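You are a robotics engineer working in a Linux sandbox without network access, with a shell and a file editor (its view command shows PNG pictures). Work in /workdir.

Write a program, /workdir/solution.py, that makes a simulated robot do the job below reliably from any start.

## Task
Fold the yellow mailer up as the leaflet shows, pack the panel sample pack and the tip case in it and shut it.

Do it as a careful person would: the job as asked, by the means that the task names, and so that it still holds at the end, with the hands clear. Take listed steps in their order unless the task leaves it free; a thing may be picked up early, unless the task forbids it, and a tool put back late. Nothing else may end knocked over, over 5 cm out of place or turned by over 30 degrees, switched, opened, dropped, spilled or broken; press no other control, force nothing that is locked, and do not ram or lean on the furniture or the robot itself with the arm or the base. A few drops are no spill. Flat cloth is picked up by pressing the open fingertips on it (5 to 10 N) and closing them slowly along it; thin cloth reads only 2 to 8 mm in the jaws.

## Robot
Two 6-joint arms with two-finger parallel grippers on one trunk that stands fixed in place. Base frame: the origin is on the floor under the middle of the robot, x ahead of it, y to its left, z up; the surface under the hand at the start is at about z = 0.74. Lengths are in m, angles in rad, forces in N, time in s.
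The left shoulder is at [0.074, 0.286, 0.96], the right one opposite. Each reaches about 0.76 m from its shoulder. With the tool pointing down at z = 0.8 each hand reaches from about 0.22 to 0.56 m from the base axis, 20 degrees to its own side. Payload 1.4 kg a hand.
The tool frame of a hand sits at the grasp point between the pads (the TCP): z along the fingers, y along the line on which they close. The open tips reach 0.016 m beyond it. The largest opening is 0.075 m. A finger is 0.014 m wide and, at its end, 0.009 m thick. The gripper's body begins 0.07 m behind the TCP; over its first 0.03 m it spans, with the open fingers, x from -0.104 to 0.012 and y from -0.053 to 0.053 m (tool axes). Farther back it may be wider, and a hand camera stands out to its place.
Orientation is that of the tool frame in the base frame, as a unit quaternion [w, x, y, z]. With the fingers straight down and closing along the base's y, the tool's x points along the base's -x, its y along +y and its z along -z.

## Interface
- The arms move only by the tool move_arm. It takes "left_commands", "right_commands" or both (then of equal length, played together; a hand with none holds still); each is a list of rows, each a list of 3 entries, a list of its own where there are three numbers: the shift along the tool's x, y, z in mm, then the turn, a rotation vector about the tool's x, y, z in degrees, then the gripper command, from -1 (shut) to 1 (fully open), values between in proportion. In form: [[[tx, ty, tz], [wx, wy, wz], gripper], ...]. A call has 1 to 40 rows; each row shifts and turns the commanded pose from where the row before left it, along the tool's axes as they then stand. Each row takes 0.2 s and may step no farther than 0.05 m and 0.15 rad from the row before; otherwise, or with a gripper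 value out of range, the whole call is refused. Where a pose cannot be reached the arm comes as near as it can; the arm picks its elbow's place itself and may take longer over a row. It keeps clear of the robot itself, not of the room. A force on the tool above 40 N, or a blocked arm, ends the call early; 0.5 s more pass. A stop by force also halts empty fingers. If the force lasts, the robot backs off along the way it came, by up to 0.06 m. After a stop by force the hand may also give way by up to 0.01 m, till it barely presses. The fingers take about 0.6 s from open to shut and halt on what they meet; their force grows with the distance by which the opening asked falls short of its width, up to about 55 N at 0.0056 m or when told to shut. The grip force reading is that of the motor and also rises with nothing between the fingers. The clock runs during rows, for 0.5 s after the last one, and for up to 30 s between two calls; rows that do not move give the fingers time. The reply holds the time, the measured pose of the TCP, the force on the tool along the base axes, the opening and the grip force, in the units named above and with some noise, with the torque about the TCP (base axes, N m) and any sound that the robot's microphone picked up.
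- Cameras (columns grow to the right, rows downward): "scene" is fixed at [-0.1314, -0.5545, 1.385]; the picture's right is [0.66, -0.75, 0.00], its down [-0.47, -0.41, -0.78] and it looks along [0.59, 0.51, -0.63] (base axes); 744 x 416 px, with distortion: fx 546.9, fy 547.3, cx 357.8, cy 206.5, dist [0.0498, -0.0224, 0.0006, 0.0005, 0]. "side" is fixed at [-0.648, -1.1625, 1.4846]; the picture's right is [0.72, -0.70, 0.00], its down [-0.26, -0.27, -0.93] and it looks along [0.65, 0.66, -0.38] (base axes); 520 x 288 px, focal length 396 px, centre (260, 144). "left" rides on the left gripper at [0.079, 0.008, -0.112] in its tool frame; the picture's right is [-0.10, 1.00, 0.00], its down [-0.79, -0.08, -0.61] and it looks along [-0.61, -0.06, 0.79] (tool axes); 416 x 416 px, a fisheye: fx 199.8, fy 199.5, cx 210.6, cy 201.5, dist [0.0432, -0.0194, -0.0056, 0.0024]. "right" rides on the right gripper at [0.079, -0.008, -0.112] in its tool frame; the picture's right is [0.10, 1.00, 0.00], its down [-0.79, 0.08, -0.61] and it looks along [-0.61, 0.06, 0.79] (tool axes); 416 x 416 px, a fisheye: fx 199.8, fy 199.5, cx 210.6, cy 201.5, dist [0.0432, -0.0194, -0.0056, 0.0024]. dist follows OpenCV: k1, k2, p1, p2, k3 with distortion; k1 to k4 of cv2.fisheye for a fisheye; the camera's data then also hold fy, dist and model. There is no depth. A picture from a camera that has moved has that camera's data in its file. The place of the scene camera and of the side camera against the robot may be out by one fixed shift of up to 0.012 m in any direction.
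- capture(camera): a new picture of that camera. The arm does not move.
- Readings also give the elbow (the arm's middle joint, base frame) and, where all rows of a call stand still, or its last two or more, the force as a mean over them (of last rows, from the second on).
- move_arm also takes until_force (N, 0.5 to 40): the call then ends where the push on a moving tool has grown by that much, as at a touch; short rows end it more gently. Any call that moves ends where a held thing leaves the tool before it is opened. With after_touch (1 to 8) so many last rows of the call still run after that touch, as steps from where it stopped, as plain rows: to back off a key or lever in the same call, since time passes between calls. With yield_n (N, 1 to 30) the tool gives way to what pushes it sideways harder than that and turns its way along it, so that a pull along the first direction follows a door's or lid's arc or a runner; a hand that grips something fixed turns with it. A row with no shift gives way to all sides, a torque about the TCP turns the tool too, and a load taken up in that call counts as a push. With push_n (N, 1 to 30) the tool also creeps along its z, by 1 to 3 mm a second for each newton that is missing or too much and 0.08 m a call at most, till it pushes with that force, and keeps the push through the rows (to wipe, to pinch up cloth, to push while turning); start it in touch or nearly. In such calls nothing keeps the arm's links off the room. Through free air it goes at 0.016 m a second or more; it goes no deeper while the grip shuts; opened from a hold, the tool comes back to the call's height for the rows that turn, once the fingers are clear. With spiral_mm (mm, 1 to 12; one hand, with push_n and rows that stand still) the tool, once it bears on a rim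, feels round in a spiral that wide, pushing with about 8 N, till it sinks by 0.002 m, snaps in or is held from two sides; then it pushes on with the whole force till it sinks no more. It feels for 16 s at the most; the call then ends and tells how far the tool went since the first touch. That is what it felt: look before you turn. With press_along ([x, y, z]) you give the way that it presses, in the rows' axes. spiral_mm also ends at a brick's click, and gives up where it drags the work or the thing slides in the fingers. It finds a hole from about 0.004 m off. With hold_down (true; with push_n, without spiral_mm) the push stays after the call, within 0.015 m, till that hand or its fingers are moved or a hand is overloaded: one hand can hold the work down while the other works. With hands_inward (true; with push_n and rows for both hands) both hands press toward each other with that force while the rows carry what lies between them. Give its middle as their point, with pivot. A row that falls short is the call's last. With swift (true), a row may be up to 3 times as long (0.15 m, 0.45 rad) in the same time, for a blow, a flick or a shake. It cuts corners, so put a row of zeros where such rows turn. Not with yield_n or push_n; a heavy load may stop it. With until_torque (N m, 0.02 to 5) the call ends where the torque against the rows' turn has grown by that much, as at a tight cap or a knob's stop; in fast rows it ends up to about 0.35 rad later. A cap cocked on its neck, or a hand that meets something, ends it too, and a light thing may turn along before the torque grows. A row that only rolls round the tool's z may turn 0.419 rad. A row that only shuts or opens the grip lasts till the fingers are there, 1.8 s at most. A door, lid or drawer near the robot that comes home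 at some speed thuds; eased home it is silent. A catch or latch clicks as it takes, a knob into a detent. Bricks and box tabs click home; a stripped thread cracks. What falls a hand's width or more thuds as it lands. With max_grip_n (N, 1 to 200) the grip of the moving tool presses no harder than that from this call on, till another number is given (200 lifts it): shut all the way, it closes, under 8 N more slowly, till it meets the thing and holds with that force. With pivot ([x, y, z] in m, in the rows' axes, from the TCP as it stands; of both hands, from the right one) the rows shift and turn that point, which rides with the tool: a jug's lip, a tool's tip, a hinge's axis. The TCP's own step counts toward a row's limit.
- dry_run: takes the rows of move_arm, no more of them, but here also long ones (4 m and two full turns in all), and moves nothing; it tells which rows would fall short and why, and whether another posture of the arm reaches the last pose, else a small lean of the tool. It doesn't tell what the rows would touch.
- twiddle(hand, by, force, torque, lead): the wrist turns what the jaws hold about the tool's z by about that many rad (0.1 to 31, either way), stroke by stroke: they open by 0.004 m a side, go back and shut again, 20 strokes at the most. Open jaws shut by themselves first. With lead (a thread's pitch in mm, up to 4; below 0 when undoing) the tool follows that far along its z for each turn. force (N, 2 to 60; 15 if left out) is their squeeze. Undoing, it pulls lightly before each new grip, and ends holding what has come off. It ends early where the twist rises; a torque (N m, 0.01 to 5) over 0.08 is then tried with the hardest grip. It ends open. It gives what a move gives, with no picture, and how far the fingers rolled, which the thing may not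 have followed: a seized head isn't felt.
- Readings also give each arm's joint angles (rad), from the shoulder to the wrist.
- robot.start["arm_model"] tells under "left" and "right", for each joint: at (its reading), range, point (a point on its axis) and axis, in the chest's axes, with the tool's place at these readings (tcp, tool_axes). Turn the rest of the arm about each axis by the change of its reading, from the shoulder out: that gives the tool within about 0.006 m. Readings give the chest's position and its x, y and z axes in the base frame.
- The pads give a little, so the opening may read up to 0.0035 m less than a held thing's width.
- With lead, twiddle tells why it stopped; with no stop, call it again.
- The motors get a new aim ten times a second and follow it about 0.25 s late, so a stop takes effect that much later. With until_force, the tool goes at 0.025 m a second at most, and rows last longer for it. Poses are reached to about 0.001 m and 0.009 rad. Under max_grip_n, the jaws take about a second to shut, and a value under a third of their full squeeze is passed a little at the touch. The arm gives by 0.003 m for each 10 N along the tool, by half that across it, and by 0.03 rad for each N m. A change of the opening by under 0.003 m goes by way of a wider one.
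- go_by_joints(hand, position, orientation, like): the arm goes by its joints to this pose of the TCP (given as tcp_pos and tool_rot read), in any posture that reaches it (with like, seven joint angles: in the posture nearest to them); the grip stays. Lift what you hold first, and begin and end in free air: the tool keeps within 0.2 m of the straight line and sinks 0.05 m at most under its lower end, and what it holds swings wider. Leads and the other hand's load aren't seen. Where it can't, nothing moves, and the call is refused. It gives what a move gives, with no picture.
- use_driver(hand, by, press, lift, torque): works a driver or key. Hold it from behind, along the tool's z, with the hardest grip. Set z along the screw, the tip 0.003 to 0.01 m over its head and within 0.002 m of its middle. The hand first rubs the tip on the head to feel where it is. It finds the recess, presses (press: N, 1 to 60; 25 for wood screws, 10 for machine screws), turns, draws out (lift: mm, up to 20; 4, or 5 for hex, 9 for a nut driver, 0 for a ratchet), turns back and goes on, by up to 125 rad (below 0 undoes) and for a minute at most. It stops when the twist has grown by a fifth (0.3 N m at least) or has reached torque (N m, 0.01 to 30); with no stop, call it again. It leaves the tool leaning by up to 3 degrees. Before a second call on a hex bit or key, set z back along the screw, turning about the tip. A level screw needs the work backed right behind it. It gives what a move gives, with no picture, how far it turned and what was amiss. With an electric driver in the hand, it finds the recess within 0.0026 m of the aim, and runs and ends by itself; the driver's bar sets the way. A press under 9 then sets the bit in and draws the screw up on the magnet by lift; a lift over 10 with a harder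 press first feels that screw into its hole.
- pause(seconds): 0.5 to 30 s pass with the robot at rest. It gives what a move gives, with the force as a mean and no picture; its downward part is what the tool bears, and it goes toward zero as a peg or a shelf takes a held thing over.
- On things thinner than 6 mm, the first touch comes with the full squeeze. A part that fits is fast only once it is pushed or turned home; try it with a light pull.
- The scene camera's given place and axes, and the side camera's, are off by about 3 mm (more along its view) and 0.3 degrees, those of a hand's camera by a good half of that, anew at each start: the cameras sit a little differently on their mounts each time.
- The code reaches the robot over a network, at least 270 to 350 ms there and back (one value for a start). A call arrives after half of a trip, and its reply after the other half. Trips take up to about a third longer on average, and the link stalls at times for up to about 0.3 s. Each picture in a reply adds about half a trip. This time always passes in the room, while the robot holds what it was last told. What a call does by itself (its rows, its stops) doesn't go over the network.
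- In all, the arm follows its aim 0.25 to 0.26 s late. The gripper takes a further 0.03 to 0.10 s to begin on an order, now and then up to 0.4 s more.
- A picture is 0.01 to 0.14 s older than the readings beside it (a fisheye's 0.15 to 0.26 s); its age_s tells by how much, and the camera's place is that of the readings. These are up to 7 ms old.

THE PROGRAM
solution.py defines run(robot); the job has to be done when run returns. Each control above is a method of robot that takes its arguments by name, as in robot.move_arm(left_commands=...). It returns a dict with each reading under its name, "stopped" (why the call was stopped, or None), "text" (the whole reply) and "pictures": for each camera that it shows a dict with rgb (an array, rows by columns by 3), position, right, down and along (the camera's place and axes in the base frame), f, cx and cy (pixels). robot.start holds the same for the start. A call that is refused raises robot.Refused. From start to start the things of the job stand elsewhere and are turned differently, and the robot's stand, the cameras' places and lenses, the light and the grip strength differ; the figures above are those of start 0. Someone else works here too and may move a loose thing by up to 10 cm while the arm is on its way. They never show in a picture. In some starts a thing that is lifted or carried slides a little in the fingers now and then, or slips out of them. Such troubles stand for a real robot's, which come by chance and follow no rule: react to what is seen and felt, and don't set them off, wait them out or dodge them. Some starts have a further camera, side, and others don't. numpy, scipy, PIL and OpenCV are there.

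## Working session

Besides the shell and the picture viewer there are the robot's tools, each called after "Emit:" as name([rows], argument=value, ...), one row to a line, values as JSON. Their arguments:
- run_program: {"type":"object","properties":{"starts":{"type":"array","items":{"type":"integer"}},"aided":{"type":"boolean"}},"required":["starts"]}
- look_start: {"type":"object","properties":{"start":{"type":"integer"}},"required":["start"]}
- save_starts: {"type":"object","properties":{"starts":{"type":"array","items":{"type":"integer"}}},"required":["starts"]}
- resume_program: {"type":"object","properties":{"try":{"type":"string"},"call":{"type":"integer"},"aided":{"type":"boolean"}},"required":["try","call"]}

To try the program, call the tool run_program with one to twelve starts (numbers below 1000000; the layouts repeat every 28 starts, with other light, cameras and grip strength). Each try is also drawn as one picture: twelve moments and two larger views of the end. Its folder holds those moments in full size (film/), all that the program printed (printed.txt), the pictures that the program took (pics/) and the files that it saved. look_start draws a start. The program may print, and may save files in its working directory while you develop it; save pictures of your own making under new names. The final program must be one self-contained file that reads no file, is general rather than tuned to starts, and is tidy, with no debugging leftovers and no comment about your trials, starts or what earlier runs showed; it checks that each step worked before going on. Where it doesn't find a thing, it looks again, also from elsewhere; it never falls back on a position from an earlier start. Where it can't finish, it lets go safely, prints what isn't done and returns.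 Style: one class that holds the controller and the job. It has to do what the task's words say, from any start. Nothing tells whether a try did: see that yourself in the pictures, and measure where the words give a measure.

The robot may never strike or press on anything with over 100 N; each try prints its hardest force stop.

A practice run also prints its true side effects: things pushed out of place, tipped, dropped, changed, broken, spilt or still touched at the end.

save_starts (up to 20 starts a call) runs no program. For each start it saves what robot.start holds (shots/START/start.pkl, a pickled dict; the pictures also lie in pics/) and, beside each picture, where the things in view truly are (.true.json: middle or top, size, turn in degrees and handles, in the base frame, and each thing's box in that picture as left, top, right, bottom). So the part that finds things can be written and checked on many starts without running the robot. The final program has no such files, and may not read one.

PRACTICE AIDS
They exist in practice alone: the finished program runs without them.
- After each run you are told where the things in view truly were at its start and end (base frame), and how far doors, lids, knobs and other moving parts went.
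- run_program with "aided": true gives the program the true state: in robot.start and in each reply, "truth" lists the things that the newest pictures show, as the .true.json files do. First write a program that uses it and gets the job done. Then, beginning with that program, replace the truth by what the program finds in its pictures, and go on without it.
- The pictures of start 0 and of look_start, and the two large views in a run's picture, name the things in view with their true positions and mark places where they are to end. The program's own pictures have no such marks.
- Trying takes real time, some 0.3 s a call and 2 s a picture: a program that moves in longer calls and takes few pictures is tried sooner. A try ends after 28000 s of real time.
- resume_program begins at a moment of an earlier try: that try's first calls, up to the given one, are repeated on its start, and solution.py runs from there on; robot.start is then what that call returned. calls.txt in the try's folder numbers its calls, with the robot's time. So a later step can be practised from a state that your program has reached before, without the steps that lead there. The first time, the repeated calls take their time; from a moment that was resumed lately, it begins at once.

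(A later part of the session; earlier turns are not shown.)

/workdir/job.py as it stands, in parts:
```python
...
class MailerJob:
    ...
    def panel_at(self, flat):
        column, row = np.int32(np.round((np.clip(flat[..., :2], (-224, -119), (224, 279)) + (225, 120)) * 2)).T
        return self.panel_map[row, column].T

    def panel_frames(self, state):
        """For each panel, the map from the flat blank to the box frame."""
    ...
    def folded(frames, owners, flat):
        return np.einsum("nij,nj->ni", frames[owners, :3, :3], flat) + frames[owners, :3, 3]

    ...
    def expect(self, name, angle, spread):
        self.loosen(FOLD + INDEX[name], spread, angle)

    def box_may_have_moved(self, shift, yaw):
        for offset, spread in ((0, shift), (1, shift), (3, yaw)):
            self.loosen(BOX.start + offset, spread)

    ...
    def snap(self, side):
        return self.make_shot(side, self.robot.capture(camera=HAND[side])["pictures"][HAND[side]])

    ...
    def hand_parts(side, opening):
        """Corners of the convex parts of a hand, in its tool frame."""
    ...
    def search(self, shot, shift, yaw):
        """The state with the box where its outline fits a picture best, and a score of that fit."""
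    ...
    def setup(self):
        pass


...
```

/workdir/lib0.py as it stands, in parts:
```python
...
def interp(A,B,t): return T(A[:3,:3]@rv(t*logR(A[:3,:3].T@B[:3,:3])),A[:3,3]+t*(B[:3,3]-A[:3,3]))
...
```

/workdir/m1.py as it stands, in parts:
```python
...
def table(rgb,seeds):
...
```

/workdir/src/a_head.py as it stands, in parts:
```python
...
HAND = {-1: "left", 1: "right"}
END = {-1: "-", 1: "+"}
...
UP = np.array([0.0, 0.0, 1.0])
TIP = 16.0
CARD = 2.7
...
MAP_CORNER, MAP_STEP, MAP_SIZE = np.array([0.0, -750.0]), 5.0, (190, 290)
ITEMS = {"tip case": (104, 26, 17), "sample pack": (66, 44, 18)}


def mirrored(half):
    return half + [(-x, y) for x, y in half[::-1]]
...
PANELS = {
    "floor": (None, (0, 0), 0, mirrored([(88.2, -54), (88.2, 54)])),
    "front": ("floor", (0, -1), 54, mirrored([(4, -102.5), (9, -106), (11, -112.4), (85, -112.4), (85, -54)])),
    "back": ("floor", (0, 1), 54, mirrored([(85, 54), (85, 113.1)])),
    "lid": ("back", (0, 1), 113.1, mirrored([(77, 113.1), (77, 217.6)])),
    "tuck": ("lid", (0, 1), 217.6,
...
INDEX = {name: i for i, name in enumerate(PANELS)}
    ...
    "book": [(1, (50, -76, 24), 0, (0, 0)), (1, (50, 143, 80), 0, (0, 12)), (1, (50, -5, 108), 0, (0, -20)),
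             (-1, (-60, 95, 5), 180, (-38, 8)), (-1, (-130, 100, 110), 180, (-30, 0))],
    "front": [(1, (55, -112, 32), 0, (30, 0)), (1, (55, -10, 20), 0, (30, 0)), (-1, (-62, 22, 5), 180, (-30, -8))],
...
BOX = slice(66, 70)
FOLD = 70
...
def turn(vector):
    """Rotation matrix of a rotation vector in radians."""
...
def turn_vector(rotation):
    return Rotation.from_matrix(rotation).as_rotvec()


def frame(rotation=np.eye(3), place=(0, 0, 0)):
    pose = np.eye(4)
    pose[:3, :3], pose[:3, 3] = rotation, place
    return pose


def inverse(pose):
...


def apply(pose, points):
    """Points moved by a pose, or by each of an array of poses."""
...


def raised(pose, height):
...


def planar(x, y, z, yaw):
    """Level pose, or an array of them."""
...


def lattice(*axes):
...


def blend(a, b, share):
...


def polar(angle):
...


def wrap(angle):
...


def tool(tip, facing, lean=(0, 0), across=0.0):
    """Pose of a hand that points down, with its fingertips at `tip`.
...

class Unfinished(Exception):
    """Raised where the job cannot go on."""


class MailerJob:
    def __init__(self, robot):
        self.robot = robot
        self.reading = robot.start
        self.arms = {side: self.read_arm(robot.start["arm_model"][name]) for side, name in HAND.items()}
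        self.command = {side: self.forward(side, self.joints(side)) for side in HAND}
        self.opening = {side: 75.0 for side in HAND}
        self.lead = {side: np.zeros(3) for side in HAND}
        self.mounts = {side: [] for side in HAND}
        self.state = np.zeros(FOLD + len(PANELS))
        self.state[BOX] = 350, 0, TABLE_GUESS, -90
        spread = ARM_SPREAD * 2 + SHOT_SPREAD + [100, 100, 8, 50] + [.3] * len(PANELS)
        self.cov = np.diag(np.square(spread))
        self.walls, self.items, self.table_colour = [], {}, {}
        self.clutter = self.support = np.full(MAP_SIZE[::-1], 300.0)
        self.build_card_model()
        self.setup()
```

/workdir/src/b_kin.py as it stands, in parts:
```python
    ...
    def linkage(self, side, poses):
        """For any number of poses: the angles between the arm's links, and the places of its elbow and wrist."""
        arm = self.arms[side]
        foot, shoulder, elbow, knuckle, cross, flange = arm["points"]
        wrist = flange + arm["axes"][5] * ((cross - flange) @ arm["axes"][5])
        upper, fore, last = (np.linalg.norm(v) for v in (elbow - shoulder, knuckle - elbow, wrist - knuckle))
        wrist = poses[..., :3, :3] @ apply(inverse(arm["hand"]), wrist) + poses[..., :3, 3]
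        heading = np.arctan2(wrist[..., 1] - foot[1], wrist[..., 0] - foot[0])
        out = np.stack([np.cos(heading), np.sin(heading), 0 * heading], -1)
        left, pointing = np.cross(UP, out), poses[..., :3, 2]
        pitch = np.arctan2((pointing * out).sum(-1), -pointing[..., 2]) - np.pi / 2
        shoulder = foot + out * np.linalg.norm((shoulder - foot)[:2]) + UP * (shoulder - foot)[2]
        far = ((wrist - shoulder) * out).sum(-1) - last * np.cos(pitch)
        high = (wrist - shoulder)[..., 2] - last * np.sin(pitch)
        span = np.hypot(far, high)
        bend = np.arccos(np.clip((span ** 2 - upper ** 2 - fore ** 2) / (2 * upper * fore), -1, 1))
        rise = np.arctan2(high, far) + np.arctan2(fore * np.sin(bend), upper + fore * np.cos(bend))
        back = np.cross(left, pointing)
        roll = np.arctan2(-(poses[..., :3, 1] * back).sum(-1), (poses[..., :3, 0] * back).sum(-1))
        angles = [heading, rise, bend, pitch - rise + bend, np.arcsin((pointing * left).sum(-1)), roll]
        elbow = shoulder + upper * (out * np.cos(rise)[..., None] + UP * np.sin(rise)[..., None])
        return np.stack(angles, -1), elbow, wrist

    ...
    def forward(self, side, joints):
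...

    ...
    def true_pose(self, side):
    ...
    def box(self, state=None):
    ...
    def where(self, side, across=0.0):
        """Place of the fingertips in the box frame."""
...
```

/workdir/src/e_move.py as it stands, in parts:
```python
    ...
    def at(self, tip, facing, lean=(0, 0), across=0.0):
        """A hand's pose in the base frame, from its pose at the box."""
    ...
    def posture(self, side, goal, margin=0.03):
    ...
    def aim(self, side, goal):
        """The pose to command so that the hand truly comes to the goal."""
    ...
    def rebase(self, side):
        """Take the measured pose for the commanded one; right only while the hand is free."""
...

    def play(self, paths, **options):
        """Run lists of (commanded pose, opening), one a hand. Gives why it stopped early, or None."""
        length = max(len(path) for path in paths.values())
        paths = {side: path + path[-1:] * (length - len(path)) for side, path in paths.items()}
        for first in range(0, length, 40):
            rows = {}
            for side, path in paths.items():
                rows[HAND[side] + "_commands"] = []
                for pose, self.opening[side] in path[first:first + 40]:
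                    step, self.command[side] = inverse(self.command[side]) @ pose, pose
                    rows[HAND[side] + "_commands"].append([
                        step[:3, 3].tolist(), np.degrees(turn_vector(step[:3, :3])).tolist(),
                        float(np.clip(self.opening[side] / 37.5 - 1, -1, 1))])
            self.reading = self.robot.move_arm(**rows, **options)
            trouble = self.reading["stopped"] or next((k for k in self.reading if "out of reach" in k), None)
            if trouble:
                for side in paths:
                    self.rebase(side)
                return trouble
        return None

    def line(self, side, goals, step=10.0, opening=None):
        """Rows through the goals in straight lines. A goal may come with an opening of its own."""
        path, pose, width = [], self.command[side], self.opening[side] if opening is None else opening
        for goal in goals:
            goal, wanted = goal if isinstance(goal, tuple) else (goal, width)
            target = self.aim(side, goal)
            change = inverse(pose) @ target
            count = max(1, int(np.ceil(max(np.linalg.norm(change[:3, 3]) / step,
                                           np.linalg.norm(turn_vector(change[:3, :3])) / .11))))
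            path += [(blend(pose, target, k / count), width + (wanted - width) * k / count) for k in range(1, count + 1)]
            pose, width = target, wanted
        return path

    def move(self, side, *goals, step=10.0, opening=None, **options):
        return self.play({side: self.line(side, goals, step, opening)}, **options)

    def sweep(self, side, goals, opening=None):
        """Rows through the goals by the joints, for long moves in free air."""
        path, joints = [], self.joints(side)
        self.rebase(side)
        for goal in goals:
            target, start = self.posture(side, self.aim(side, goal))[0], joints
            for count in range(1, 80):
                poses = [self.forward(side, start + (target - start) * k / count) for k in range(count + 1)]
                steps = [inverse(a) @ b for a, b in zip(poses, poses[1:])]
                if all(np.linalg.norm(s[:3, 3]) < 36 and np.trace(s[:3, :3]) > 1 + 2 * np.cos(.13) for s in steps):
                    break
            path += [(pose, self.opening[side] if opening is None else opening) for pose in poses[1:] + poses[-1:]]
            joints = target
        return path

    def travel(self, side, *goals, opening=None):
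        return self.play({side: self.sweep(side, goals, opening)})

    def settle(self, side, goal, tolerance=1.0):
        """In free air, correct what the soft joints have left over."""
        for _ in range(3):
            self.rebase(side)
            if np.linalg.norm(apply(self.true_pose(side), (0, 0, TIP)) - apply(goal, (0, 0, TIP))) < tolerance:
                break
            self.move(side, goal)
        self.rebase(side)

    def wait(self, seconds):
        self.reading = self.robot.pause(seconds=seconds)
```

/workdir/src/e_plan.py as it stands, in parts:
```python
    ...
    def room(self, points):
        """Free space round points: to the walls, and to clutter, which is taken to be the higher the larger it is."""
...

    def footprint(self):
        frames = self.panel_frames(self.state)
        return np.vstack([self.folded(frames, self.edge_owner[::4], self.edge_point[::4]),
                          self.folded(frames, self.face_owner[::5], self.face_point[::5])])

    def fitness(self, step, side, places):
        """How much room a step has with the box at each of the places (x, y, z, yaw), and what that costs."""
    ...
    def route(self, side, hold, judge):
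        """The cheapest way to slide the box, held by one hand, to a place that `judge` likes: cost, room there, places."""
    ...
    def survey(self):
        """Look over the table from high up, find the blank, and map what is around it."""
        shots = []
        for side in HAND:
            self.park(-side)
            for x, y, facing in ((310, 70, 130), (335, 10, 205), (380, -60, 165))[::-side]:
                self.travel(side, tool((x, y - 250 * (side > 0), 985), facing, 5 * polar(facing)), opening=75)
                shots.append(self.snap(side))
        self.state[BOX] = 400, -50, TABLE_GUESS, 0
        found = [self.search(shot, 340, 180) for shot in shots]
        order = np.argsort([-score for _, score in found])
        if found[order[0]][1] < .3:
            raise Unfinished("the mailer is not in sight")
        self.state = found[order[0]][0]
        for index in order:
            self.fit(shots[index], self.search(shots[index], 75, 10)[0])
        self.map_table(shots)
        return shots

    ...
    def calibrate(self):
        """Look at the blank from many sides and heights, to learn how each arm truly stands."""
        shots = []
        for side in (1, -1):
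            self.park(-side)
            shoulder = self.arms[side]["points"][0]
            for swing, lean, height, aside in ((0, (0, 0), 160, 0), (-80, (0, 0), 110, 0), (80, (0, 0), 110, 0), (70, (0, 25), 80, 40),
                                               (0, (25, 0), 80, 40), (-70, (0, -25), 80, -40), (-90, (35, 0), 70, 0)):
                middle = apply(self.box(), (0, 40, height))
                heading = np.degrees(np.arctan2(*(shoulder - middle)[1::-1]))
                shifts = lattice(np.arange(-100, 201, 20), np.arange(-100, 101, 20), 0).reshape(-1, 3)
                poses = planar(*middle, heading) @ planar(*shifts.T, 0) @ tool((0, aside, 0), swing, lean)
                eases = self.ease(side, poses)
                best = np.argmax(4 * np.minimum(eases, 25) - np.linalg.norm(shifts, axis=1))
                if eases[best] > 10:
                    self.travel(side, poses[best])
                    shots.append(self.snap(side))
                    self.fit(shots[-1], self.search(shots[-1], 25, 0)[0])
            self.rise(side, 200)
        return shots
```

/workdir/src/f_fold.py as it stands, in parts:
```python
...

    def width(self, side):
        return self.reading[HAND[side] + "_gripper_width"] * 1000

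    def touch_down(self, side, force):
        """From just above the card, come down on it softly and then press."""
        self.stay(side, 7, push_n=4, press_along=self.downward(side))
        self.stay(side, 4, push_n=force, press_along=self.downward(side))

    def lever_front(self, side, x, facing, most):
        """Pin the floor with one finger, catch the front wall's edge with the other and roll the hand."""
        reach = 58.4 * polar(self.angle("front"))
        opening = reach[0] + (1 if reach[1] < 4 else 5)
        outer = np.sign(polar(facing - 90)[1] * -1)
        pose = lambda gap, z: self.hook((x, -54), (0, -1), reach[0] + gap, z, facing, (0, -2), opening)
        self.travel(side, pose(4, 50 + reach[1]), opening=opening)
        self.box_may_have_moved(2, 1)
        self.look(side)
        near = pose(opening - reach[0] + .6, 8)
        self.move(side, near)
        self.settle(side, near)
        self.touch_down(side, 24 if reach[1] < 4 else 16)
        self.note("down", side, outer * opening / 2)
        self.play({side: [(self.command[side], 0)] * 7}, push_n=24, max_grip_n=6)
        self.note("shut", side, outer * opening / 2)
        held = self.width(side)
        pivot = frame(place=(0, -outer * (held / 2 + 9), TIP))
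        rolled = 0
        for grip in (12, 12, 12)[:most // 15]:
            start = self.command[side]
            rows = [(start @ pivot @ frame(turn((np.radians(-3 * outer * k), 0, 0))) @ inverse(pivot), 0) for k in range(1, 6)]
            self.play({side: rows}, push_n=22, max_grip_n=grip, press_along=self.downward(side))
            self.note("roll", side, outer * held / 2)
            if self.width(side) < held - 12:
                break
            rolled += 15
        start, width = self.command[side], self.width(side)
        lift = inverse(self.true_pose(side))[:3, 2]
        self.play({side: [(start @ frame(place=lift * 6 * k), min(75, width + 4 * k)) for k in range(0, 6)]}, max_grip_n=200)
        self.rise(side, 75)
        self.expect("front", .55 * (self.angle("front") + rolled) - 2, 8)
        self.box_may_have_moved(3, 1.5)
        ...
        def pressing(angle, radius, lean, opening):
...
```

```bash
cd /workdir && mkdir -p old && cp -r src old/src_1215 && python3 - <<'EOF'
import re
p='src/a_head.py'; s=open(p).read()
s=s.replace('''class Unfinished(Exception):
    """Raised where the job cannot go on."""
''','''def grip_pose(kind, end):
    """Pose in the box frame of a hand that holds the box."""
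    if kind == "wall":
        return tool((85 * end, -8, 35), -90, (0, -33))
    if kind == "upright front":
        return tool((38 * end, -56.5, 24), 90 - 90 * end, (27 * end, -6))
    return tool((50 * end, -54, 24), 90 - 90 * end)


def heading(pose):
    return np.degrees(np.arctan2(pose[..., 1, 0], pose[..., 0, 0]))


class Mishap(Exception):
    """Raised where a step has gone wrong and is to be begun again."""
''')
s=s.replace('''        self.walls, self.items, self.table_colour = [], {}, {}
''','''        self.walls, self.items, self.table_colour = [], {}, {}
        self.holding, self.packed = {}, set()
''')
s=s.replace("        self.setup()\n","")
s=s.replace('''(-1, (-60, 95, 5), 180, (-38, 8)), (-1, (-130, 100, 110), 180, (-30, 0))],''','''(-1, (-60, 95, 5), 180, (-38, 8)), (-1, (-130, 100, 110), 180, (-30, 0)),
             (1, (55, -112, 32), 0, (30, 0)), (-1, (-62, 22, 5), 180, (-30, -8))],''')
s=s.replace('''ITEMS = {"tip case": (104, 26, 17), "sample pack": (66, 44, 18)}
''','''ITEMS = {"tip case": (104, 26, 17), "sample pack": (66, 44, 18)}
# Where the fingertips let each item go, in the box frame, and how far the hand leans forward there.
BERTHS = {"tip case": ((4, 28, 12), 18), "sample pack": ((4, -13, 22), 0)}
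''')
open(p,'w').write(s)
p='src/b_kin.py'; s=open(p).read()
s=s.replace("heading = np.arctan2(wrist","bearing = np.arctan2(wrist").replace("np.cos(heading), np.sin(heading), 0 * heading","np.cos(bearing), np.sin(bearing), 0 * bearing").replace("angles = [heading, rise","angles = [bearing, rise")
open(p,'w').write(s)
p='src/e_plan.py'; s=open(p).read()
s=s.replace("heading = np.degrees(np.arctan2(*(shoulder - middle)[1::-1]))","bearing = np.degrees(np.arctan2(*(shoulder - middle)[1::-1]))").replace("planar(*middle, heading)","planar(*middle, bearing)")
s=s.replace('''            raise Unfinished("the mailer is not in sight")''','''            raise Mishap("the mailer is not in sight")''')
s=s.replace('''    def footprint(self):
        frames = self.panel_frames(self.state)
        return np.vstack([self.folded(frames, self.edge_owner[::4], self.edge_point[::4]),
                          self.folded(frames, self.face_owner[::5], self.face_point[::5])])
''','''    def footprint(self, every=4):
        frames = self.panel_frames(self.state)
        return np.vstack([self.folded(frames, self.edge_owner[::every], self.edge_point[::every]),
                          self.folded(frames, self.face_owner[::every], self.face_point[::every])])

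    def hand_room(self, side, poses, opening, skip=None):
        """Least distance from a hand at each of the poses to the card, the items and the other hand."""
        parts = self.hand_parts(-side, self.opening[-side])
        cloud = [apply(self.box(), self.footprint(1)), apply(self.true_pose(-side), np.vstack(parts + [part.mean(0) for part in parts]))]
        block = lattice(np.linspace(-.5, .5, 7), (-.5, 0, .5), (.3, 1)).reshape(-1, 3)
        cloud += [apply(pose, block * ITEMS[name]) for name, pose in self.items.items() if name != skip]
        x, y, z = np.moveaxis((np.vstack(cloud) - poses[..., None, :3, 3]) @ poses[..., :3, :3], -1, 0)
        up = np.clip((TIP - z) / 84, 0, 1)
        gaps = [np.maximum.reduce([low - x, x - high, np.abs(y) - half, back - z, z - ahead]) for low, high, half, back, ahead in (
            (-7 - 78 * up, 7 + 5 * up, opening / 2 + 9 + 14 * up, -68, TIP), (-104, 12, 53, -100, -68),
            (-76, -12, 32, -215, -100), (-20, 96, 22, -138, -105))]
        return np.minimum.reduce(gaps).min(-1)
''')
open(p,'w').write(s)

p='src/e_move.py'; s=open(p).read()
a=s.index("    def play("); b=s.index("    def line(")
s=s[:a]+'''    def play(self, side, path, **options):
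        """Run a list of (commanded pose, opening)."""
        while path:
            rows = []
            for pose, self.opening[side] in path[:40]:
                step, self.command[side] = inverse(self.command[side]) @ pose, pose
                rows.append([step[:3, 3].tolist(), np.degrees(turn_vector(step[:3, :3])).tolist(),
                             float(np.clip(self.opening[side] / 37.5 - 1, -1, 1))])
            self.reading = self.robot.move_arm(**{HAND[side] + "_commands": rows}, **options)
            stopped, wanted, path, played = self.reading["stopped"], self.command[side], path[40:], path[:40]
            if stopped or any("out of reach" in key for key in self.reading):
                self.rebase(side)
            if stopped and "left the tool" in stopped and side not in self.holding:
                path = played[int(re.search(r"row (\\d+)", stopped)[1]):] + path
                if path:
                    path = [(blend(self.command[side], path[0][0], .5), path[0][1])] + path
            elif stopped:
                raise Mishap(stopped.split(";")[0])
            elif self.apart(wanted, self.command[side]) > 14:
                raise Mishap(f"the {HAND[side]} arm fell short")

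    @staticmethod
    def apart(a, b):
        """How far (about mm) two poses lie from each other."""
        return np.linalg.norm(np.r_[a[:3, 3] - b[:3, 3], 100 * turn_vector(a[:3, :3].T @ b[:3, :3])])

'''+s[b:]
a=s.index("    def move("); b=s.index("    def settle(")
s=s[:a]+'''    def move(self, side, *goals, step=10.0, opening=None, **options):
        self.play(side, self.line(side, goals, step, opening), **options)

    def stay(self, side, rows, opening=None, **options):
        self.play(side, [(self.command[side], self.opening[side] if opening is None else opening)] * rows, **options)

    def sweep(self, side, goals):
        """Commanded poses through the goals by the joints, for long moves in free air."""
        path, joints = [], self.joints(side)
        for goal in goals:
            target, start = self.posture(side, self.aim(side, goal))[0], joints
            for count in range(1, 80):
                poses = [self.forward(side, start + (target - start) * k / count) for k in range(count + 1)]
                steps = [inverse(a) @ b for a, b in zip(poses, poses[1:])]
                if all(np.linalg.norm(s[:3, 3]) < 36 and np.trace(s[:3, :3]) > 1 + 2 * np.cos(.13) for s in steps):
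                    break
            path, joints = path + poses[1:] + poses[-1:], target
        return np.array(path)

    def travel(self, side, goal, opening=None):
        """Go to a pose through free air, by a higher way if the direct one passes too near something."""
        self.rebase(side)
        start, opening = self.true_pose(side), self.opening[side] if opening is None else opening
        lifted = lambda pose, height: raised(pose, max(0, self.state[BOX][2] + height - pose[2, 3]))
        wide = max(opening, self.opening[side])
        margin = lambda poses: np.minimum(self.hand_room(side, poses, wide), self.ease(side, poses) + 15)
        needed, best = min(22, *margin(np.array([start, goal]))) - 6, None
        for vias in ([], *([lifted(start, height), lifted(goal, height)] for height in (120, 190, 260)),
                     [lifted(start, 200), self.perch(side), lifted(goal, 200)]):
            path = self.sweep(side, vias + [goal])
            between = np.array([blend(a, b, share) for a, b in zip(path, path[1:]) for share in (.5, 1)])
            least = margin(between @ inverse(self.command[side]) @ start).min()
            if best is None or least > best[0] + 2:
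                best = least, path
            if least >= needed:
                break
        self.play(side, [(pose, opening) for pose in best[1]])

    @staticmethod
    def perch(side):
        return tool((250, 140, 1010), 140) if side < 0 else tool((270, -360, 1000), 180)

    def park(self, side):
        self.let_go(side)
        if self.apart(self.true_pose(side), self.perch(side)) > 30:
            self.travel(side, self.perch(side))

    def rise(self, side, height):
        """Straight up, till the fingertips are that high over the table."""
        self.rebase(side)
        self.move(side, raised(self.true_pose(side), max(0.0, height - self.where(side)[2])), step=20)

'''+s[b:]
s+='''
    def width(self, side):
        return self.reading[HAND[side] + "_gripper_width"] * 1000

    def push(self, side, rows, force, **options):
        """Stand still and press straight down."""
        self.stay(side, rows, push_n=force, press_along=self.downward(side), **options)

    def downward(self, side):
        return (-self.true_pose(side)[2, :3]).tolist()

    def touch_down(self, side, force):
        """From just above the card, come down on it softly and then press."""
        self.push(side, 7, 4)
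        self.push(side, 4, force)

    def press_down(self, side, force=12):
        """Press down, and keep pressing while the other hand works."""
        self.touch_down(side, force)
        self.push(side, 2, force, hold_down=True)

    def follow(self, side, goals, tolerance=3.0, most=25, holder=None):
        """Against a load, lead the soft arm through goals that ride with the box, which another hand may hold."""
        goals = [goal if isinstance(goal, tuple) else (goal, self.opening[side]) for goal in goals]
        goals = [(inverse(self.box()) @ pose, opening) for pose, opening in goals]
        hold = inverse(self.true_pose(holder)) @ self.box() if holder else None
        for pose, opening in goals:
            for _ in range(3):
                self.move(side, (frame(place=self.lead[side]) @ self.box() @ pose, opening), step=6)
                if holder:
                    self.set_box(self.true_pose(holder) @ hold)
                missing = apply(self.box() @ pose, (0, 0, TIP)) - apply(self.true_pose(side), (0, 0, TIP))
                lead = self.lead[side] + missing * (1, 1, .6)
                self.lead[side] = lead * min(1, most / np.linalg.norm(lead))
                if np.linalg.norm(missing) < tolerance:
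                    break

    def set_box(self, pose):
        self.state[BOX] += (*(pose[:2, 3] - self.state[BOX][:2]), 0, wrap(heading(pose) - self.state[BOX][3]))
'''
open(p,'w').write(s)
EOF
cat > src/f_hold.py <<'EOF'

    # ------------------------------------------------------------------ holding and moving the box

    def note(self, *what):
        pass

    def look(self, side):
        return self.fit(self.snap(side))

    def watch(self, side, angles=(), shift=3, yaw=2.5):
        """Look again after a touch that has left creases at about these angles: name -> (angle, spread)."""
        for name, (angle, spread) in dict(angles).items():
            self.expect(name, angle, spread)
        self.box_may_have_moved(shift, yaw)
        return self.look(side)

    def approach(self, side, pose, opening):
        """Go to a pose near the box, and make sure from there that the box is still where it was."""
        before = self.box()
        self.travel(side, pose, opening)
        self.watch(side, shift=1.5, yaw=1)
        if self.apart(before, self.box()) > 30:
            raise Mishap("the mailer has moved")

    def posed(self, angles):
        """The panels' frames with some creases at other angles."""
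        state = self.state.copy()
        for name, angle in angles.items():
            state[FOLD + INDEX[name]] = angle
        return self.panel_frames(state)

    def pin(self, side, place, lean, force):
        """Press the card onto the table with shut fingertips, and keep pressing."""
        self.let_go(side)
        pose = lambda height: self.at((side * place[0], place[1], height), 90 - 90 * side, (side * lean[0], lean[1]))
        self.approach(side, pose(70), 0)
        near = pose(CARD + 5 + np.hypot(*lean) / 7)
        self.move(side, near, step=15)
        self.settle(side, near)
        self.holding[side] = "pin", side
        self.push(side, 6, 4)
        self.push(side, 5, force, hold_down=True)
        self.note("pinned", side)

    def clasp(self, side, grip, thinnest=1.2, thickest=7):
        """Shut the jaws, and check that they hold card."""
        self.stay(side, 4, 0, max_grip_n=200)
        self.holding[side] = grip
        self.note(grip[0], side)
        if not thinnest < self.width(side) < thickest:
            raise Mishap(f"the {HAND[side]} hand missed the {grip[0]}")

    def take(self, side, kind, end=None):
        """Have the hand hold the box, by one of its grips."""
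        grip = kind, side if end is None else end
        if self.holding.get(side) != grip:
            self.let_go(side)
            if "front" in kind:
                self.park(-side)
            {"front": self.grip_front, "upright front": self.grip_upright_front, "ear": self.grip_back_ear,
             "wall": self.grip_wall, "lid": self.grip_lid}[kind](side, grip)

    def let_go(self, side):
        """Open the jaws and draw the hand clear of what it holds."""
        kind = self.holding.pop(side, (None,))[0]
        if kind == "front":
            self.rebase(side)
            pose, out = self.true_pose(side), -self.box()[:3, 1]
            self.move(side, (pose, 12), (frame(place=out * 6) @ pose, 40), (frame(place=out * 22) @ pose, 72), step=6)
            self.expect("front", 44, 10)
        elif kind not in (None, "pin"):
            self.stay(side, 3, 34)
        if kind:
            self.rebase(side)
            clear = self.true_pose(side) @ frame(place=(0, 0, -90 if kind == "lid" else -62))
            self.move(side, clear, raised(clear, 20), step=15)
            self.watch(side)

    def grip_front(self, side, grip):
        """Take the half raised front wall from above; it comes upright as the jaws close."""
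        def astride(angle, slack):
            out, up = 58.4 * polar(angle)
            return self.at((grip[1] * 50, -54 - out / 2, max(up, 40) - 34.4), 90 - 90 * grip[1]), min(out + CARD + slack, 75)

        down, opening = astride(min(self.angle("front"), 85), 22)
        self.approach(side, raised(down, 80), opening)
        start = min(self.angle("front"), 85)
        self.move(side, astride(start, 22))
        self.settle(side, astride(start, 22)[0], 2)
        self.move(side, astride(start, 10), *[astride(angle, 0) for angle in np.linspace(start, 88, 8)], astride(90, 7), astride(90, 7))
        self.settle(side, astride(90, 7)[0], 2)
        self.clasp(side, grip)
        self.push(side, 7, 3)
        self.watch(side, {"front": (90, 4)})

    def grip_upright_front(self, side, grip):
        """Take the creased front wall from above, and hold it a little short of upright."""
        def astride(angle):
            return self.at((side * 38, -54 - 24 / np.tan(np.radians(angle)), 24), 90 - 90 * side, (side * 27, angle - 90))

        start = np.clip(self.angle("front"), 70, 90)
        self.approach(side, astride(start) @ frame(place=(0, 0, -75)), 36)
        self.move(side, astride(start), astride(84))
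        self.settle(side, astride(84), 1.5)
        self.clasp(side, grip)
        self.watch(side, {"front": (84, 3)})

    def grip_back_ear(self, side, grip):
        """Take a back ear, bring the back wall upright by it and press the box down."""
        def astride(angle):
            ear = self.posed({"back": angle, "back ear" + END[side]: 90})[INDEX["back ear" + END[side]]]
            return self.at(apply(ear, (side * 117, 84, CARD / 2)), -90, (0, 47 - angle))

        self.approach(side, raised(astride(self.angle("back")) @ frame(place=(0, 0, -50)), 30), 32)
        start = self.angle("back")
        self.move(side, astride(start) @ frame(place=(0, 0, -50)), astride(start))
        self.settle(side, astride(start), 1.5)
        self.clasp(side, grip)
        self.move(side, *[astride(angle) for angle in np.linspace(start, 91, 4)], step=6)
        self.press_down(side)
        self.watch(side, {"back": (89, 3), "back ear" + END[side]: (90, 2)})

    def grip_wall(self, side, grip):
        """Take a finished side wall; the hand leans the farther forward once the wings are being folded."""
        y, lean = (-15, 40) if self.angle("tuck") > 30 else (-8, 33)
        astride = lambda z: self.at((side * 85, y, z), -90, (0, -lean))
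        self.approach(side, astride(85), 36)
        self.move(side, astride(85), astride(35))
        self.settle(side, astride(35))
        self.clasp(side, grip, 4, 14)

    def at_lid(self, side, out, up, inward, lean):
        """Pose of a hand that comes from the side, with its jaws across the lid's plane."""
        lid = self.panel_frames(self.state)[INDEX["lid"]] @ frame(turn((-np.pi / 2, 0, 0)), (0, 113.1, CARD / 2))
        return self.box() @ lid @ tool((side * out, -inward, up), 90 - 90 * side, (side * lean, 0))

    def grip_lid(self, side, grip):
        """Take the upright lid from the side, over its flat wing."""
        self.approach(side, self.at_lid(side, 165, 80, 0, 66), 36)
        self.move(side, self.at_lid(side, 140, 70, 0, 66), self.at_lid(side, 64, 50, 0, 66))
        self.settle(side, self.at_lid(side, 64, 50, 0, 66), 1.5)
        self.clasp(side, grip)

    def carry(self, side, way):
        """Slide the box, which the hand holds, through places (x, y, z, yaw)."""
        self.park(-side)
        self.rebase(side)
        hold, places = inverse(self.box()) @ self.true_pose(side), np.vstack([self.state[BOX], *way])
        places[:, 3] = np.unwrap(places[:, 3], period=360)
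        places[1:-1] = (places[:-2] + 2 * places[1:-1] + places[2:]) / 4
        self.move(side, *[raised(planar(*place), 5) @ hold for place in places], planar(*places[-1]) @ hold, step=12)
        self.placed(side, hold)

    def placed(self, side, hold):
        """Take the box's place from the hand that holds it, and check it in a picture."""
        self.set_box(self.true_pose(side) @ inverse(hold))
        self.watch(side, shift=4)
        self.note("placed", side)
        if self.width(side) < 1.2:
            raise Mishap("the mailer has slipped out")

    def grips(self):
        """The ways in which the box can be moved as it is now: hand, kind of grip, end of the box."""
        if any(self.rolled(side) for side in HAND):
            return [(side, "wall", side) for side in HAND if self.rolled(side)]
        if self.angle("front") > 65 and all(kind != "front" for kind, _ in self.holding.values()):
            return [(side, "upright front", side) for side in HAND]
        return [(side, "front", end) for side in HAND for end in HAND]

    def bring(self, step, side, favourite=None):
        """Slide the box to where there is room for a step, if need be by one grip after another."""
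        judge = lambda places: self.fitness(step, side, places)
        for _ in range(4):
            cost, plans = judge(self.state[BOX][None])[1][0] + (abs(wrap(self.state[BOX][3] + 90)) > 66) * 1e4, []
            for hand, *grip in self.grips():
                hold, held = grip_pose(*grip), self.holding.get(hand) == tuple(grip)
                if cost > 30 and (held or self.ease(hand, self.box() @ hold) > 3):
                    price, _, way = self.route(hand, hold, judge)
                    if way:
                        plans.append((price + 25 * (not held) + 25 * (hand != favourite), hand, grip, way))
            if not plans or min(plans)[0] > cost + 25:
                break
            _, hand, grip, way = min(plans)
            self.take(hand, *grip)
            self.carry(hand, way)
        self.note("room %s %.0f %s" % (step, judge(self.state[BOX][None])[0][0], self.state[BOX].round()))

    def nudge(self, pose, points, normals, middle, gyration, worth, height=0):
        """Push a thing along the table at that point of its rim after which `worth` rates its pose highest."""
        pushes, arms = -50 * normals, points - middle
        spins = np.cross(arms, pushes)[:, 2] / (gyration ** 2 + (arms ** 2).sum(1))
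        ends = pose @ planar(*(points + pushes).T, np.degrees(spins)) @ planar(*(-points).T, 0)
        points, ways, plans = apply(pose, points * (1, 1, 0)), -normals @ pose[:3, :3].T, []
        values = worth(ends)
        for index in np.argsort(-values)[:24]:
            for side in HAND:
                bearing = np.degrees(np.arctan2(*(self.arms[side]["points"][0] - points[index])[1::-1]))
                leans = [size * ways[index, :2] for size in (7, 18)] + [size * polar(bearing) for size in (25, 42) if height]
                for lean in leans:
                    for facing in bearing + np.arange(-90, 91, 45):
                        stroke = np.array([tool(points[index] + ways[index] * along + UP * up, facing, lean)
                                           for along, up in ((-24 - height, 60), (-24 - height, 7), (42, 7))])
                        if self.ease(side, stroke).min() > 4:
                            plans.append((np.linalg.norm(lean) / 10 - values[index], len(plans), side, stroke))
        for _, _, side, stroke in sorted(plans):
            if self.hand_room(side, stroke[1], 0) > 3:
                self.park(-side)
                self.travel(side, stroke[0], 0)
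                self.move(side, stroke[1])
                self.settle(side, stroke[1])
                self.push(side, 7, 3)
                shift = frame(place=stroke[2][:3, 3] - stroke[1][:3, 3])
                self.play(side, [(blend(self.command[side], shift @ self.command[side], k / 14), 0) for k in range(1, 15)],
                          push_n=3, press_along=self.downward(side))
                self.note("nudged", side)
                self.rise(side, 130)
                return side
        raise Mishap("no place to push at is in reach")
EOF
cat > src/f_zfold.py <<'EOF'

    # ------------------------------------------------------------------ folding

    def touching(self, name, angles, flat, facing, lean, gap=0.0):
        """Pose of a hand whose shut fingers touch a panel's outer face, with their tip over a point of the flat blank."""
        panel = self.posed(angles)[INDEX[name]]
        pose = tool(apply(panel, (*flat, 0)), facing, lean)
        up, wide, thick = lattice(np.linspace(0, 1, 43), np.linspace(0, 1, 7), (-1, 1)).reshape(-1, 3).T
        fingers = np.c_[-7 - 78 * up + (14 + 83 * up) * wide, thick * (9 + 14 * up), TIP - 84 * up]
        points = apply(inverse(panel) @ pose, fingers)
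        family = [INDEX[other] for other in PANELS if self.hangs_on(other, name)]
        pose[:3, 3] -= panel[:3, 2] * (gap + points[np.isin(self.panel_at(points), family), 2].max())
        return self.box() @ pose

    def hangs_on(self, name, ancestor):
        return name is not None and (name == ancestor or self.hangs_on(PANELS[name][0], ancestor))

    def levers(self, boxes):
        """The ways to lever the front wall up (hand, place along it, facing, roll), and how good each is for each box pose."""
        ways = [(side, x, facing, roll) for side in HAND for x in (-62, -35, 35, 62) for facing in (0, 180) for roll in (30, 42)]
        eases = [np.min([self.ease(side, boxes @ tool((x, y, z), facing, (0, lean)))
                         for y, z, lean in ((-83, 50, 0), (-83, 2, -2), (-65, 22, roll))], 0) for side, x, facing, roll in ways]
        return ways, np.array([np.minimum(ease, 14) + roll / 3 - abs(x) / 15 - 10 * np.maximum(3 - ease, 0)
                               for ease, (_, x, _, roll) in zip(eases, ways)])

    def raise_front(self):
        """Get the front wall off the table, far enough to take hold of it."""
        ways, merits = self.levers(self.box())
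        if merits.max() > 8:
            return self.lever_front(*ways[merits.argmax()])
        worth = lambda boxes: self.levers(boxes)[1].max(0) + 2 * np.minimum(self.room(apply(boxes, self.footprint())).min(1), 10)
        rim = np.flatnonzero(self.edge_cut & (self.panel_at(self.edge_point + 25 * self.edge_normal) < 0))[::2]
        side = self.nudge(self.box(), self.edge_point[rim], self.edge_normal[rim], (0, 55, CARD / 2), 120, worth)
        self.watch(side, shift=30, yaw=10)

    def lever_front(self, side, x, facing, roll):
        """Pin the floor with one finger, catch the front wall's edge with the other and roll the hand."""
        out, up = 58.4 * polar(self.angle("front"))
        opening, outer = out + (1 if up < 4 else 5), 1 if facing == 0 else -1
        pose = lambda gap, z: self.at((x, -54 - out - gap, z), facing, (0, -2), outer * opening / 2)
        self.park(-side)
        self.approach(side, pose(4, 50 + up), opening)
        near = pose(opening - out + .6, 8)
        self.move(side, near)
        self.settle(side, near)
        self.touch_down(side, 24 if up < 4 else 16)
        self.note("down", side, outer * opening / 2)
        self.stay(side, 7, 0, push_n=24, max_grip_n=6)
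        self.note("shut", side, outer * opening / 2)
        held, rolled = self.width(side), 0
        pivot = frame(place=(0, -outer * (held / 2 + 9), TIP))
        while rolled < roll and self.width(side) > max(held - 12, 15):
            rows = [(self.command[side] @ pivot @ frame(turn((np.radians(-outer * k * roll / 15), 0, 0))) @ inverse(pivot), 0) for k in range(1, 6)]
            self.play(side, rows, push_n=22, max_grip_n=12, press_along=self.downward(side))
            self.note("roll", side, outer * held / 2)
            rolled += roll / 3
        start, width, lift = self.command[side], self.width(side), -np.array(self.downward(side))
        self.play(side, [(start @ frame(place=lift * 6 * k), min(75, width + 4 * k)) for k in range(6)], max_grip_n=200)
        self.rise(side, 75)
        self.watch(side, {"front": (.55 * (self.angle("front") + rolled) - 2, 10)})

    def crease_back(self, side=1):
        """One hand pins the back wall while the other, which holds the front wall, shuts the blank like a book."""
        def swung(angle, lean):
            out, up = (108 - np.interp(angle, (20, 60), (0, 5))) * polar(angle)
            return self.box() @ frame(turn((-np.radians(lean), 0, 0)), (0, 54 - out, up)) @ frame(place=(0, 54, 0)) @ hold

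        def swing(start, end, pressing=False):
            goals = [swung(*goal) for goal in np.linspace(start, end, int(abs(end[0] - start[0]) / 8) + 2)[1:]]
            self.move(side, *goals, step=8, **dict(push_n=10, press_along=self.downward(side)) if pressing else {})
            self.note("swing%d" % end[0], side)

        self.bring("book", side, side)
        self.take(side, "front")
        self.pin(-side, (60, 95), (38, 8), 18)
        self.rebase(side)
        hold = inverse(self.box()) @ self.true_pose(side)
        swing((0, 0), (106, 12))
        self.push(side, 4, 10, hold_down=True)
        self.rebase(-side)
        self.move(-side, frame(place=self.box()[:3, 1] * 8) @ self.true_pose(-side) @ frame(place=(0, 0, -20)),
                  self.at((-side * 150, 100, 130), 90 + 90 * side, (-side * 30, 0)))
        del self.holding[-side]
        self.park(-side)
        swing((106, 12), (128, 12), True)
        swing((128, 12), (152, 12))
        self.wait(5)
        swing((152, 12), (115, 10))
        self.push(side, 5, 10)
        swing((115, 10), (85, -5), True)
        swing((85, -5), (55, -20), True)
        self.rebase(side)
        swing((55, -20), (30, -10))
        swing((30, -10), (6, 0))
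        self.expect("back", 65, 8)
        self.expect("front", 82, 6)
        self.placed(side, hold)
        self.let_go(side)

    def crease_front(self, side=1):
        """Bend the front wall far over, so that it springs back no farther than upright."""
        against = lambda angle, y=-99, gap=0: self.touching("front", {"front": angle}, (side * 55, y), 90 - 90 * side, (side * 30, 0), gap)
        self.bring("front", side)
        self.park(side)
        self.pin(-side, (62, 22), (30, -8), 25)
        self.approach(side, raised(against(self.angle("front"), -112, 8), 60), 0)
        start = self.angle("front")
        self.move(side, against(start, -112, 8))
        self.move(side, against(start + 10, -108), *[against(angle, np.interp(angle, (55, 90), (-108, -99)))
                                                     for angle in (70, 90, 110, 125, 140, 155, 170) if angle > start + 15], step=6)
        self.push(side, 8, 6)
        self.note("over", side)
        self.wait(10)
        self.rebase(side)
        self.move(side, against(120), against(90), against(60, -108, 5), raised(against(60, -108, 5), 60))
        self.watch(side, {"front": (85, 8), "front ear+": (-12, 6), "front ear-": (-12, 6)})
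        self.let_go(-side)

    def fold_ear(self, side, wall):
        """While the other hand holds the front wall, bend an ear so far in that it springs back to a right angle."""
        if self.holding.get(-side, ("",))[0] != "upright front" or self.fitness("ears", side, self.state[BOX][None])[0] < 0:
            self.bring("ears", side, -side)
        self.take(-side, "upright front")
        if wall == "front":
            return self.push_ear(side, wall, 158, 0, ((45, 110, 150), (-12, 0, 14)), 4)
        if self.angle("back ear" + END[side]) < 30:
            self.push_ear(side, wall, 75, -90, ((45, 75), (-15, -22)), .5)
        self.push_ear(side, wall, 158, 0, ((45, 100), (-20, -20)), 4)

    def push_ear(self, side, wall, most, facing, leans, dwell):
        """With shut fingertips, push an ear round to an angle and come away again."""
        ear, start = wall + " ear" + END[side], self.angle(wall)

        def against(angle, gap=0):
            leaning, height = start, 20
            if wall == "back":
                leaning, height = np.interp(angle, (0, 25, 60, 100), (start, 84, 84, start + 2)), np.interp(angle, (45, 90), (28, 18))
            flat = (side * 123, (54 + height) * (1 if wall == "back" else -1))
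            return self.touching(ear, {ear: angle, wall: start if gap > 6 else leaning}, flat, 90 + side * (facing - 90),
                                 (side * 43, np.interp(angle, *leans)), gap)

        beside = lambda angle: frame(place=self.box()[:3, 0] * side * 40) @ against(angle, 10)
        self.approach(side, raised(beside(self.angle(ear)), 70), 0)
        first, rest = self.angle(ear), .58 * most - 2
        self.move(side, beside(first), against(first, 8))
        self.move(side, *[against(angle) for angle in np.arange(most, first + 5, -15)[::-1]], step=6)
        self.note(ear, side)
        self.wait(dwell)
        self.move(side, *[against(angle, 3) for angle in np.arange(most - 20, rest, -20)], against(rest, 7), step=8)
        self.move(side, frame(place=self.box()[:3, 0] * side * 25) @ against(rest, 7))
        self.rise(side, 110)
        self.watch(side, {ear: (rest, 10), wall: (start, 5)})

    def rolled(self, side):
        return self.angle("outer" + END[side]) > 70 and self.angle("top" + END[side]) + self.angle("inner" + END[side]) > 165

    def roll_side(self, side):
        """Raise a side flap, bend it over the ears and pinch it together."""
        def jaws(x, z, lean, opening, finger=-1):
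            """The end of the inner (-1) or outer (1) finger's pad at that place."""
            return self.at((side * x, -8, z + 3), -90, (side * lean, -33), -finger * side * opening / 2), opening

        def under(angle, deep, gap=0.0):
            """The shut fingers' inner flank under the flap's edge."""
            x, z = (88.2, 0) + 122.8 * polar(angle) - deep * polar(50) + (9 + deep / 6 + gap) * polar(-40)
            return jaws(x, z, 40, 0)

        self.bring("roll", side, -side)
        self.park(side)
        self.take(-side, "wall" if self.rolled(-side) else "ear")
        self.approach(side, raised(under(20, 30, 25)[0], 80), 0)
        self.rebase(-side)
        hold, edge = self.true_pose(-side), self.box() @ frame(place=(-side * 88.2, 0, 0))
        self.move(-side, edge @ frame(turn((0, np.radians(-side * 12), 0))) @ inverse(edge) @ hold)
        self.move(side, under(20, 30, 25), under(20, 30))
        self.note("under", side)
        self.move(-side, raised(hold, 3))
        self.press_down(-side)
        self.move(side, under(30, 26), under(40, 22), under(48, 22), step=6)
        self.move(side, under(56, 34), jaws(128, 64, 38, 10), step=6)
        self.note("raised", side)
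        self.move(side, jaws(112, 74, 35, 40), jaws(92, 82, 32, 60), step=6)
        self.move(side, jaws(76, 79, 35, 58), jaws(64, 73, 35, 48), jaws(90, 50, 35, 34, 1), step=4)
        self.move(side, jaws(89, 44, 20, 42, 1), step=4)
        self.note("over", side, -side * self.width(side) / 2)
        self.move(side, jaws(89, 36, 6, 38, 1), step=4)
        self.move(side, jaws(89, 22, 0, 34, 1), jaws(89, 14, 0, 32, 1), step=3)
        self.note("wrapped", side, -side * self.width(side) / 2)
        self.rebase(side)
        self.move(side, jaws(89.5, 13, 0, 20, 1), jaws(89.5, 13, 0, 10, 1), step=1.5, max_grip_n=200)
        self.stay(side, 5, 0)
        self.note("pinched", side)
        self.move(side, jaws(89.5, 5, 0, 0, 1), step=1.5, opening=0)
        self.move(side, jaws(89.5, 8, 0, 14, 1), step=1.5)
        self.stay(side, 3)
        self.move(side, jaws(89.5, 13, 0, 28, 1), step=1.5)
        self.rise(side, 85)
        self.watch(side, {"outer" + END[side]: (90, 3), "top" + END[side]: (78, 8), "inner" + END[side]: (102, 8)}, 5)
        if self.rolled(side):
            self.seat_side(side)

    def seat_side(self, side):
        """Press a rolled side wall down till its tabs click into the slots."""
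        over = lambda z: self.at((side * 83.5, -8, z), -90, (0, -33))
        self.move(side, (over(80), 0), over(70))
        self.settle(side, over(70))
        self.touch_down(side, 18)
        self.note("seated", side)
        self.rise(side, 85)
        self.watch(side, {"top" + END[side]: (90, 3), "inner" + END[side]: (90, 3)})

    def fold_wing(self, side):
        """Push a wing round with one finger of the open hand, then pinch it against the lid."""
        lean = 66 if self.angle("tuck") > 30 else 55

        def front_pad(out, inward, opening=48):
            return self.at_lid(side, out, 44, inward - opening / 2, lean), opening

        self.bring("wing", side, -side)
        self.take(-side, "wall")
        self.let_go(side)
        self.approach(side, front_pad(150, -25)[0] @ frame(place=(0, 0, -30)), 48)
        self.move(side, front_pad(150, -25), front_pad(112, -22))
        self.move(side, front_pad(112, 26), front_pad(98, 36), front_pad(77, 35), step=6)
        self.note("wing90", side)
        self.move(side, front_pad(64, 28), front_pad(54, 21), step=6)
        self.move(side, front_pad(54, 10, 14), front_pad(54, 5, 4), step=3)
        self.wait(1)
        self.note("pinched", side)
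        self.move(side, front_pad(54, 12, 20), step=3)
        self.rebase(side)
        self.move(side, front_pad(57, 24, 42), front_pad(65, 34, 52), front_pad(85, 38, 56), front_pad(130, 38, 56), step=6)
        self.watch(side, {"wing" + END[side]: (96, 8), "lid": (self.angle("lid"), 4)})

    def fold_tuck(self, side=1, most=112):
        """While the other hand holds the lid, bend the tuck flap forward."""
        against = lambda angle, reach, gap=0: self.touching("tuck", {"tuck": angle}, (side * 20, reach), -90, (side * 15, -35), gap)
        beside = lambda pose: frame(place=self.box()[:3, 0] * side * 100) @ pose
        self.bring("tuck", side)
        self.take(-side, "lid")
        self.let_go(side)
        self.approach(side, beside(against(0, 238, 10)), 0)
        self.move(side, beside(against(0, 238, 10)), against(0, 238, 10))
        self.lead[side] = np.zeros(3)
        self.follow(side, [against(35, 245), against(65, 254)], holder=-side)
        self.follow(side, [against(90, 256), against(most, 256)], 4, holder=-side)
        self.wait(1)
        self.note("tuck", side)
        rest = .56 * most - 2
        self.move(side, *[against(angle, 256, 3) for angle in np.arange(most - 20, rest, -20)], against(rest - 10, 256, 10), step=8)
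        self.move(side, beside(against(rest - 10, 256, 10)))
        self.watch(side, {"tuck": (rest, 8)})
        self.let_go(-side)

    def lid_slope(self):
        return 180 - self.angle("back") - self.angle("lid")

    def lid_jaws(self, side, place, pitch, opening):
        """Jaws across the lid's front edge, with the rear finger at a place."""
        tilted = frame(turn((np.radians(pitch), 0, 0)), place)
        return self.box() @ tilted @ tool((0, -opening / 2, 3), 90 - 90 * side, (side * 25, 0)), opening

    def shut_lid(self, side=1):
        """Astride the lid's front edge, one finger swings the lid down while the other keeps the tuck pushed in."""
        def spots(slope, tuck, ahead, behind):
            back = np.interp(slope, (88, 95), (87.5, 85))
            frames = self.posed({"back": back, "lid": 180 - back - slope, "tuck": tuck})
            return apply(frames[INDEX["tuck"]], (0, 217.6 + ahead, 0)), apply(frames[INDEX["lid"]], (0, 217.6 - behind, 0))

        def vee(slope, tuck, ahead, behind):
            front, rear = spots(slope, tuck, ahead, behind)
            return self.lid_jaws(side, rear, np.degrees(np.arctan2(rear[2] - front[2], rear[1] - front[1])), np.linalg.norm(front - rear))

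        on_lid = lambda slope, opening: self.lid_jaws(side, spots(slope, 90, 0, 30)[1], 2, opening)
        over = lambda height: self.lid_jaws(side, spots(self.lid_slope(), 90, 0, 0)[1] + (0, 5, height), 0, 36)
        self.bring("shut", side)
        self.park(-side)
        self.let_go(side)
        self.approach(side, frame(place=self.box()[:3, 0] * side * 110) @ over(40)[0], 36)
        self.move(side, over(35), over(20))
        self.settle(side, over(20)[0], 1.5)
        self.move(side, over(-5), vee(88, 100, 30, 9), vee(75, 106, 30, 13), step=4)
        self.note("e75", side)
        self.move(side, vee(60, 110, 30, 18), vee(48, 112, 30, 22), step=4)
        self.note("e48", side)
        self.lead[side] = np.zeros(3)
        self.follow(side, [vee(36, 116, 30, 24)], 2, most=12)
        self.note("e36", side)
        self.follow(side, [vee(25, 114, 30, 24)], 3, most=12)
        self.note("e25", side)
        self.move(side, vee(16, 102, 16, 30), step=3)
        self.note("e16", side)
        self.move(side, on_lid(12, 48), on_lid(10, 62), on_lid(3, 62), step=4)
        self.touch_down(side, 14)
        self.note("pressed", side)
        self.rise(side, 130)
        self.watch(side, {"back": (84, 2), "lid": (85, 10), "tuck": (95, 10)}, 6, 4)
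EOF
git init -q 2>/dev/null; rm src/f_fold.py; echo ok
```

```text
ok
```

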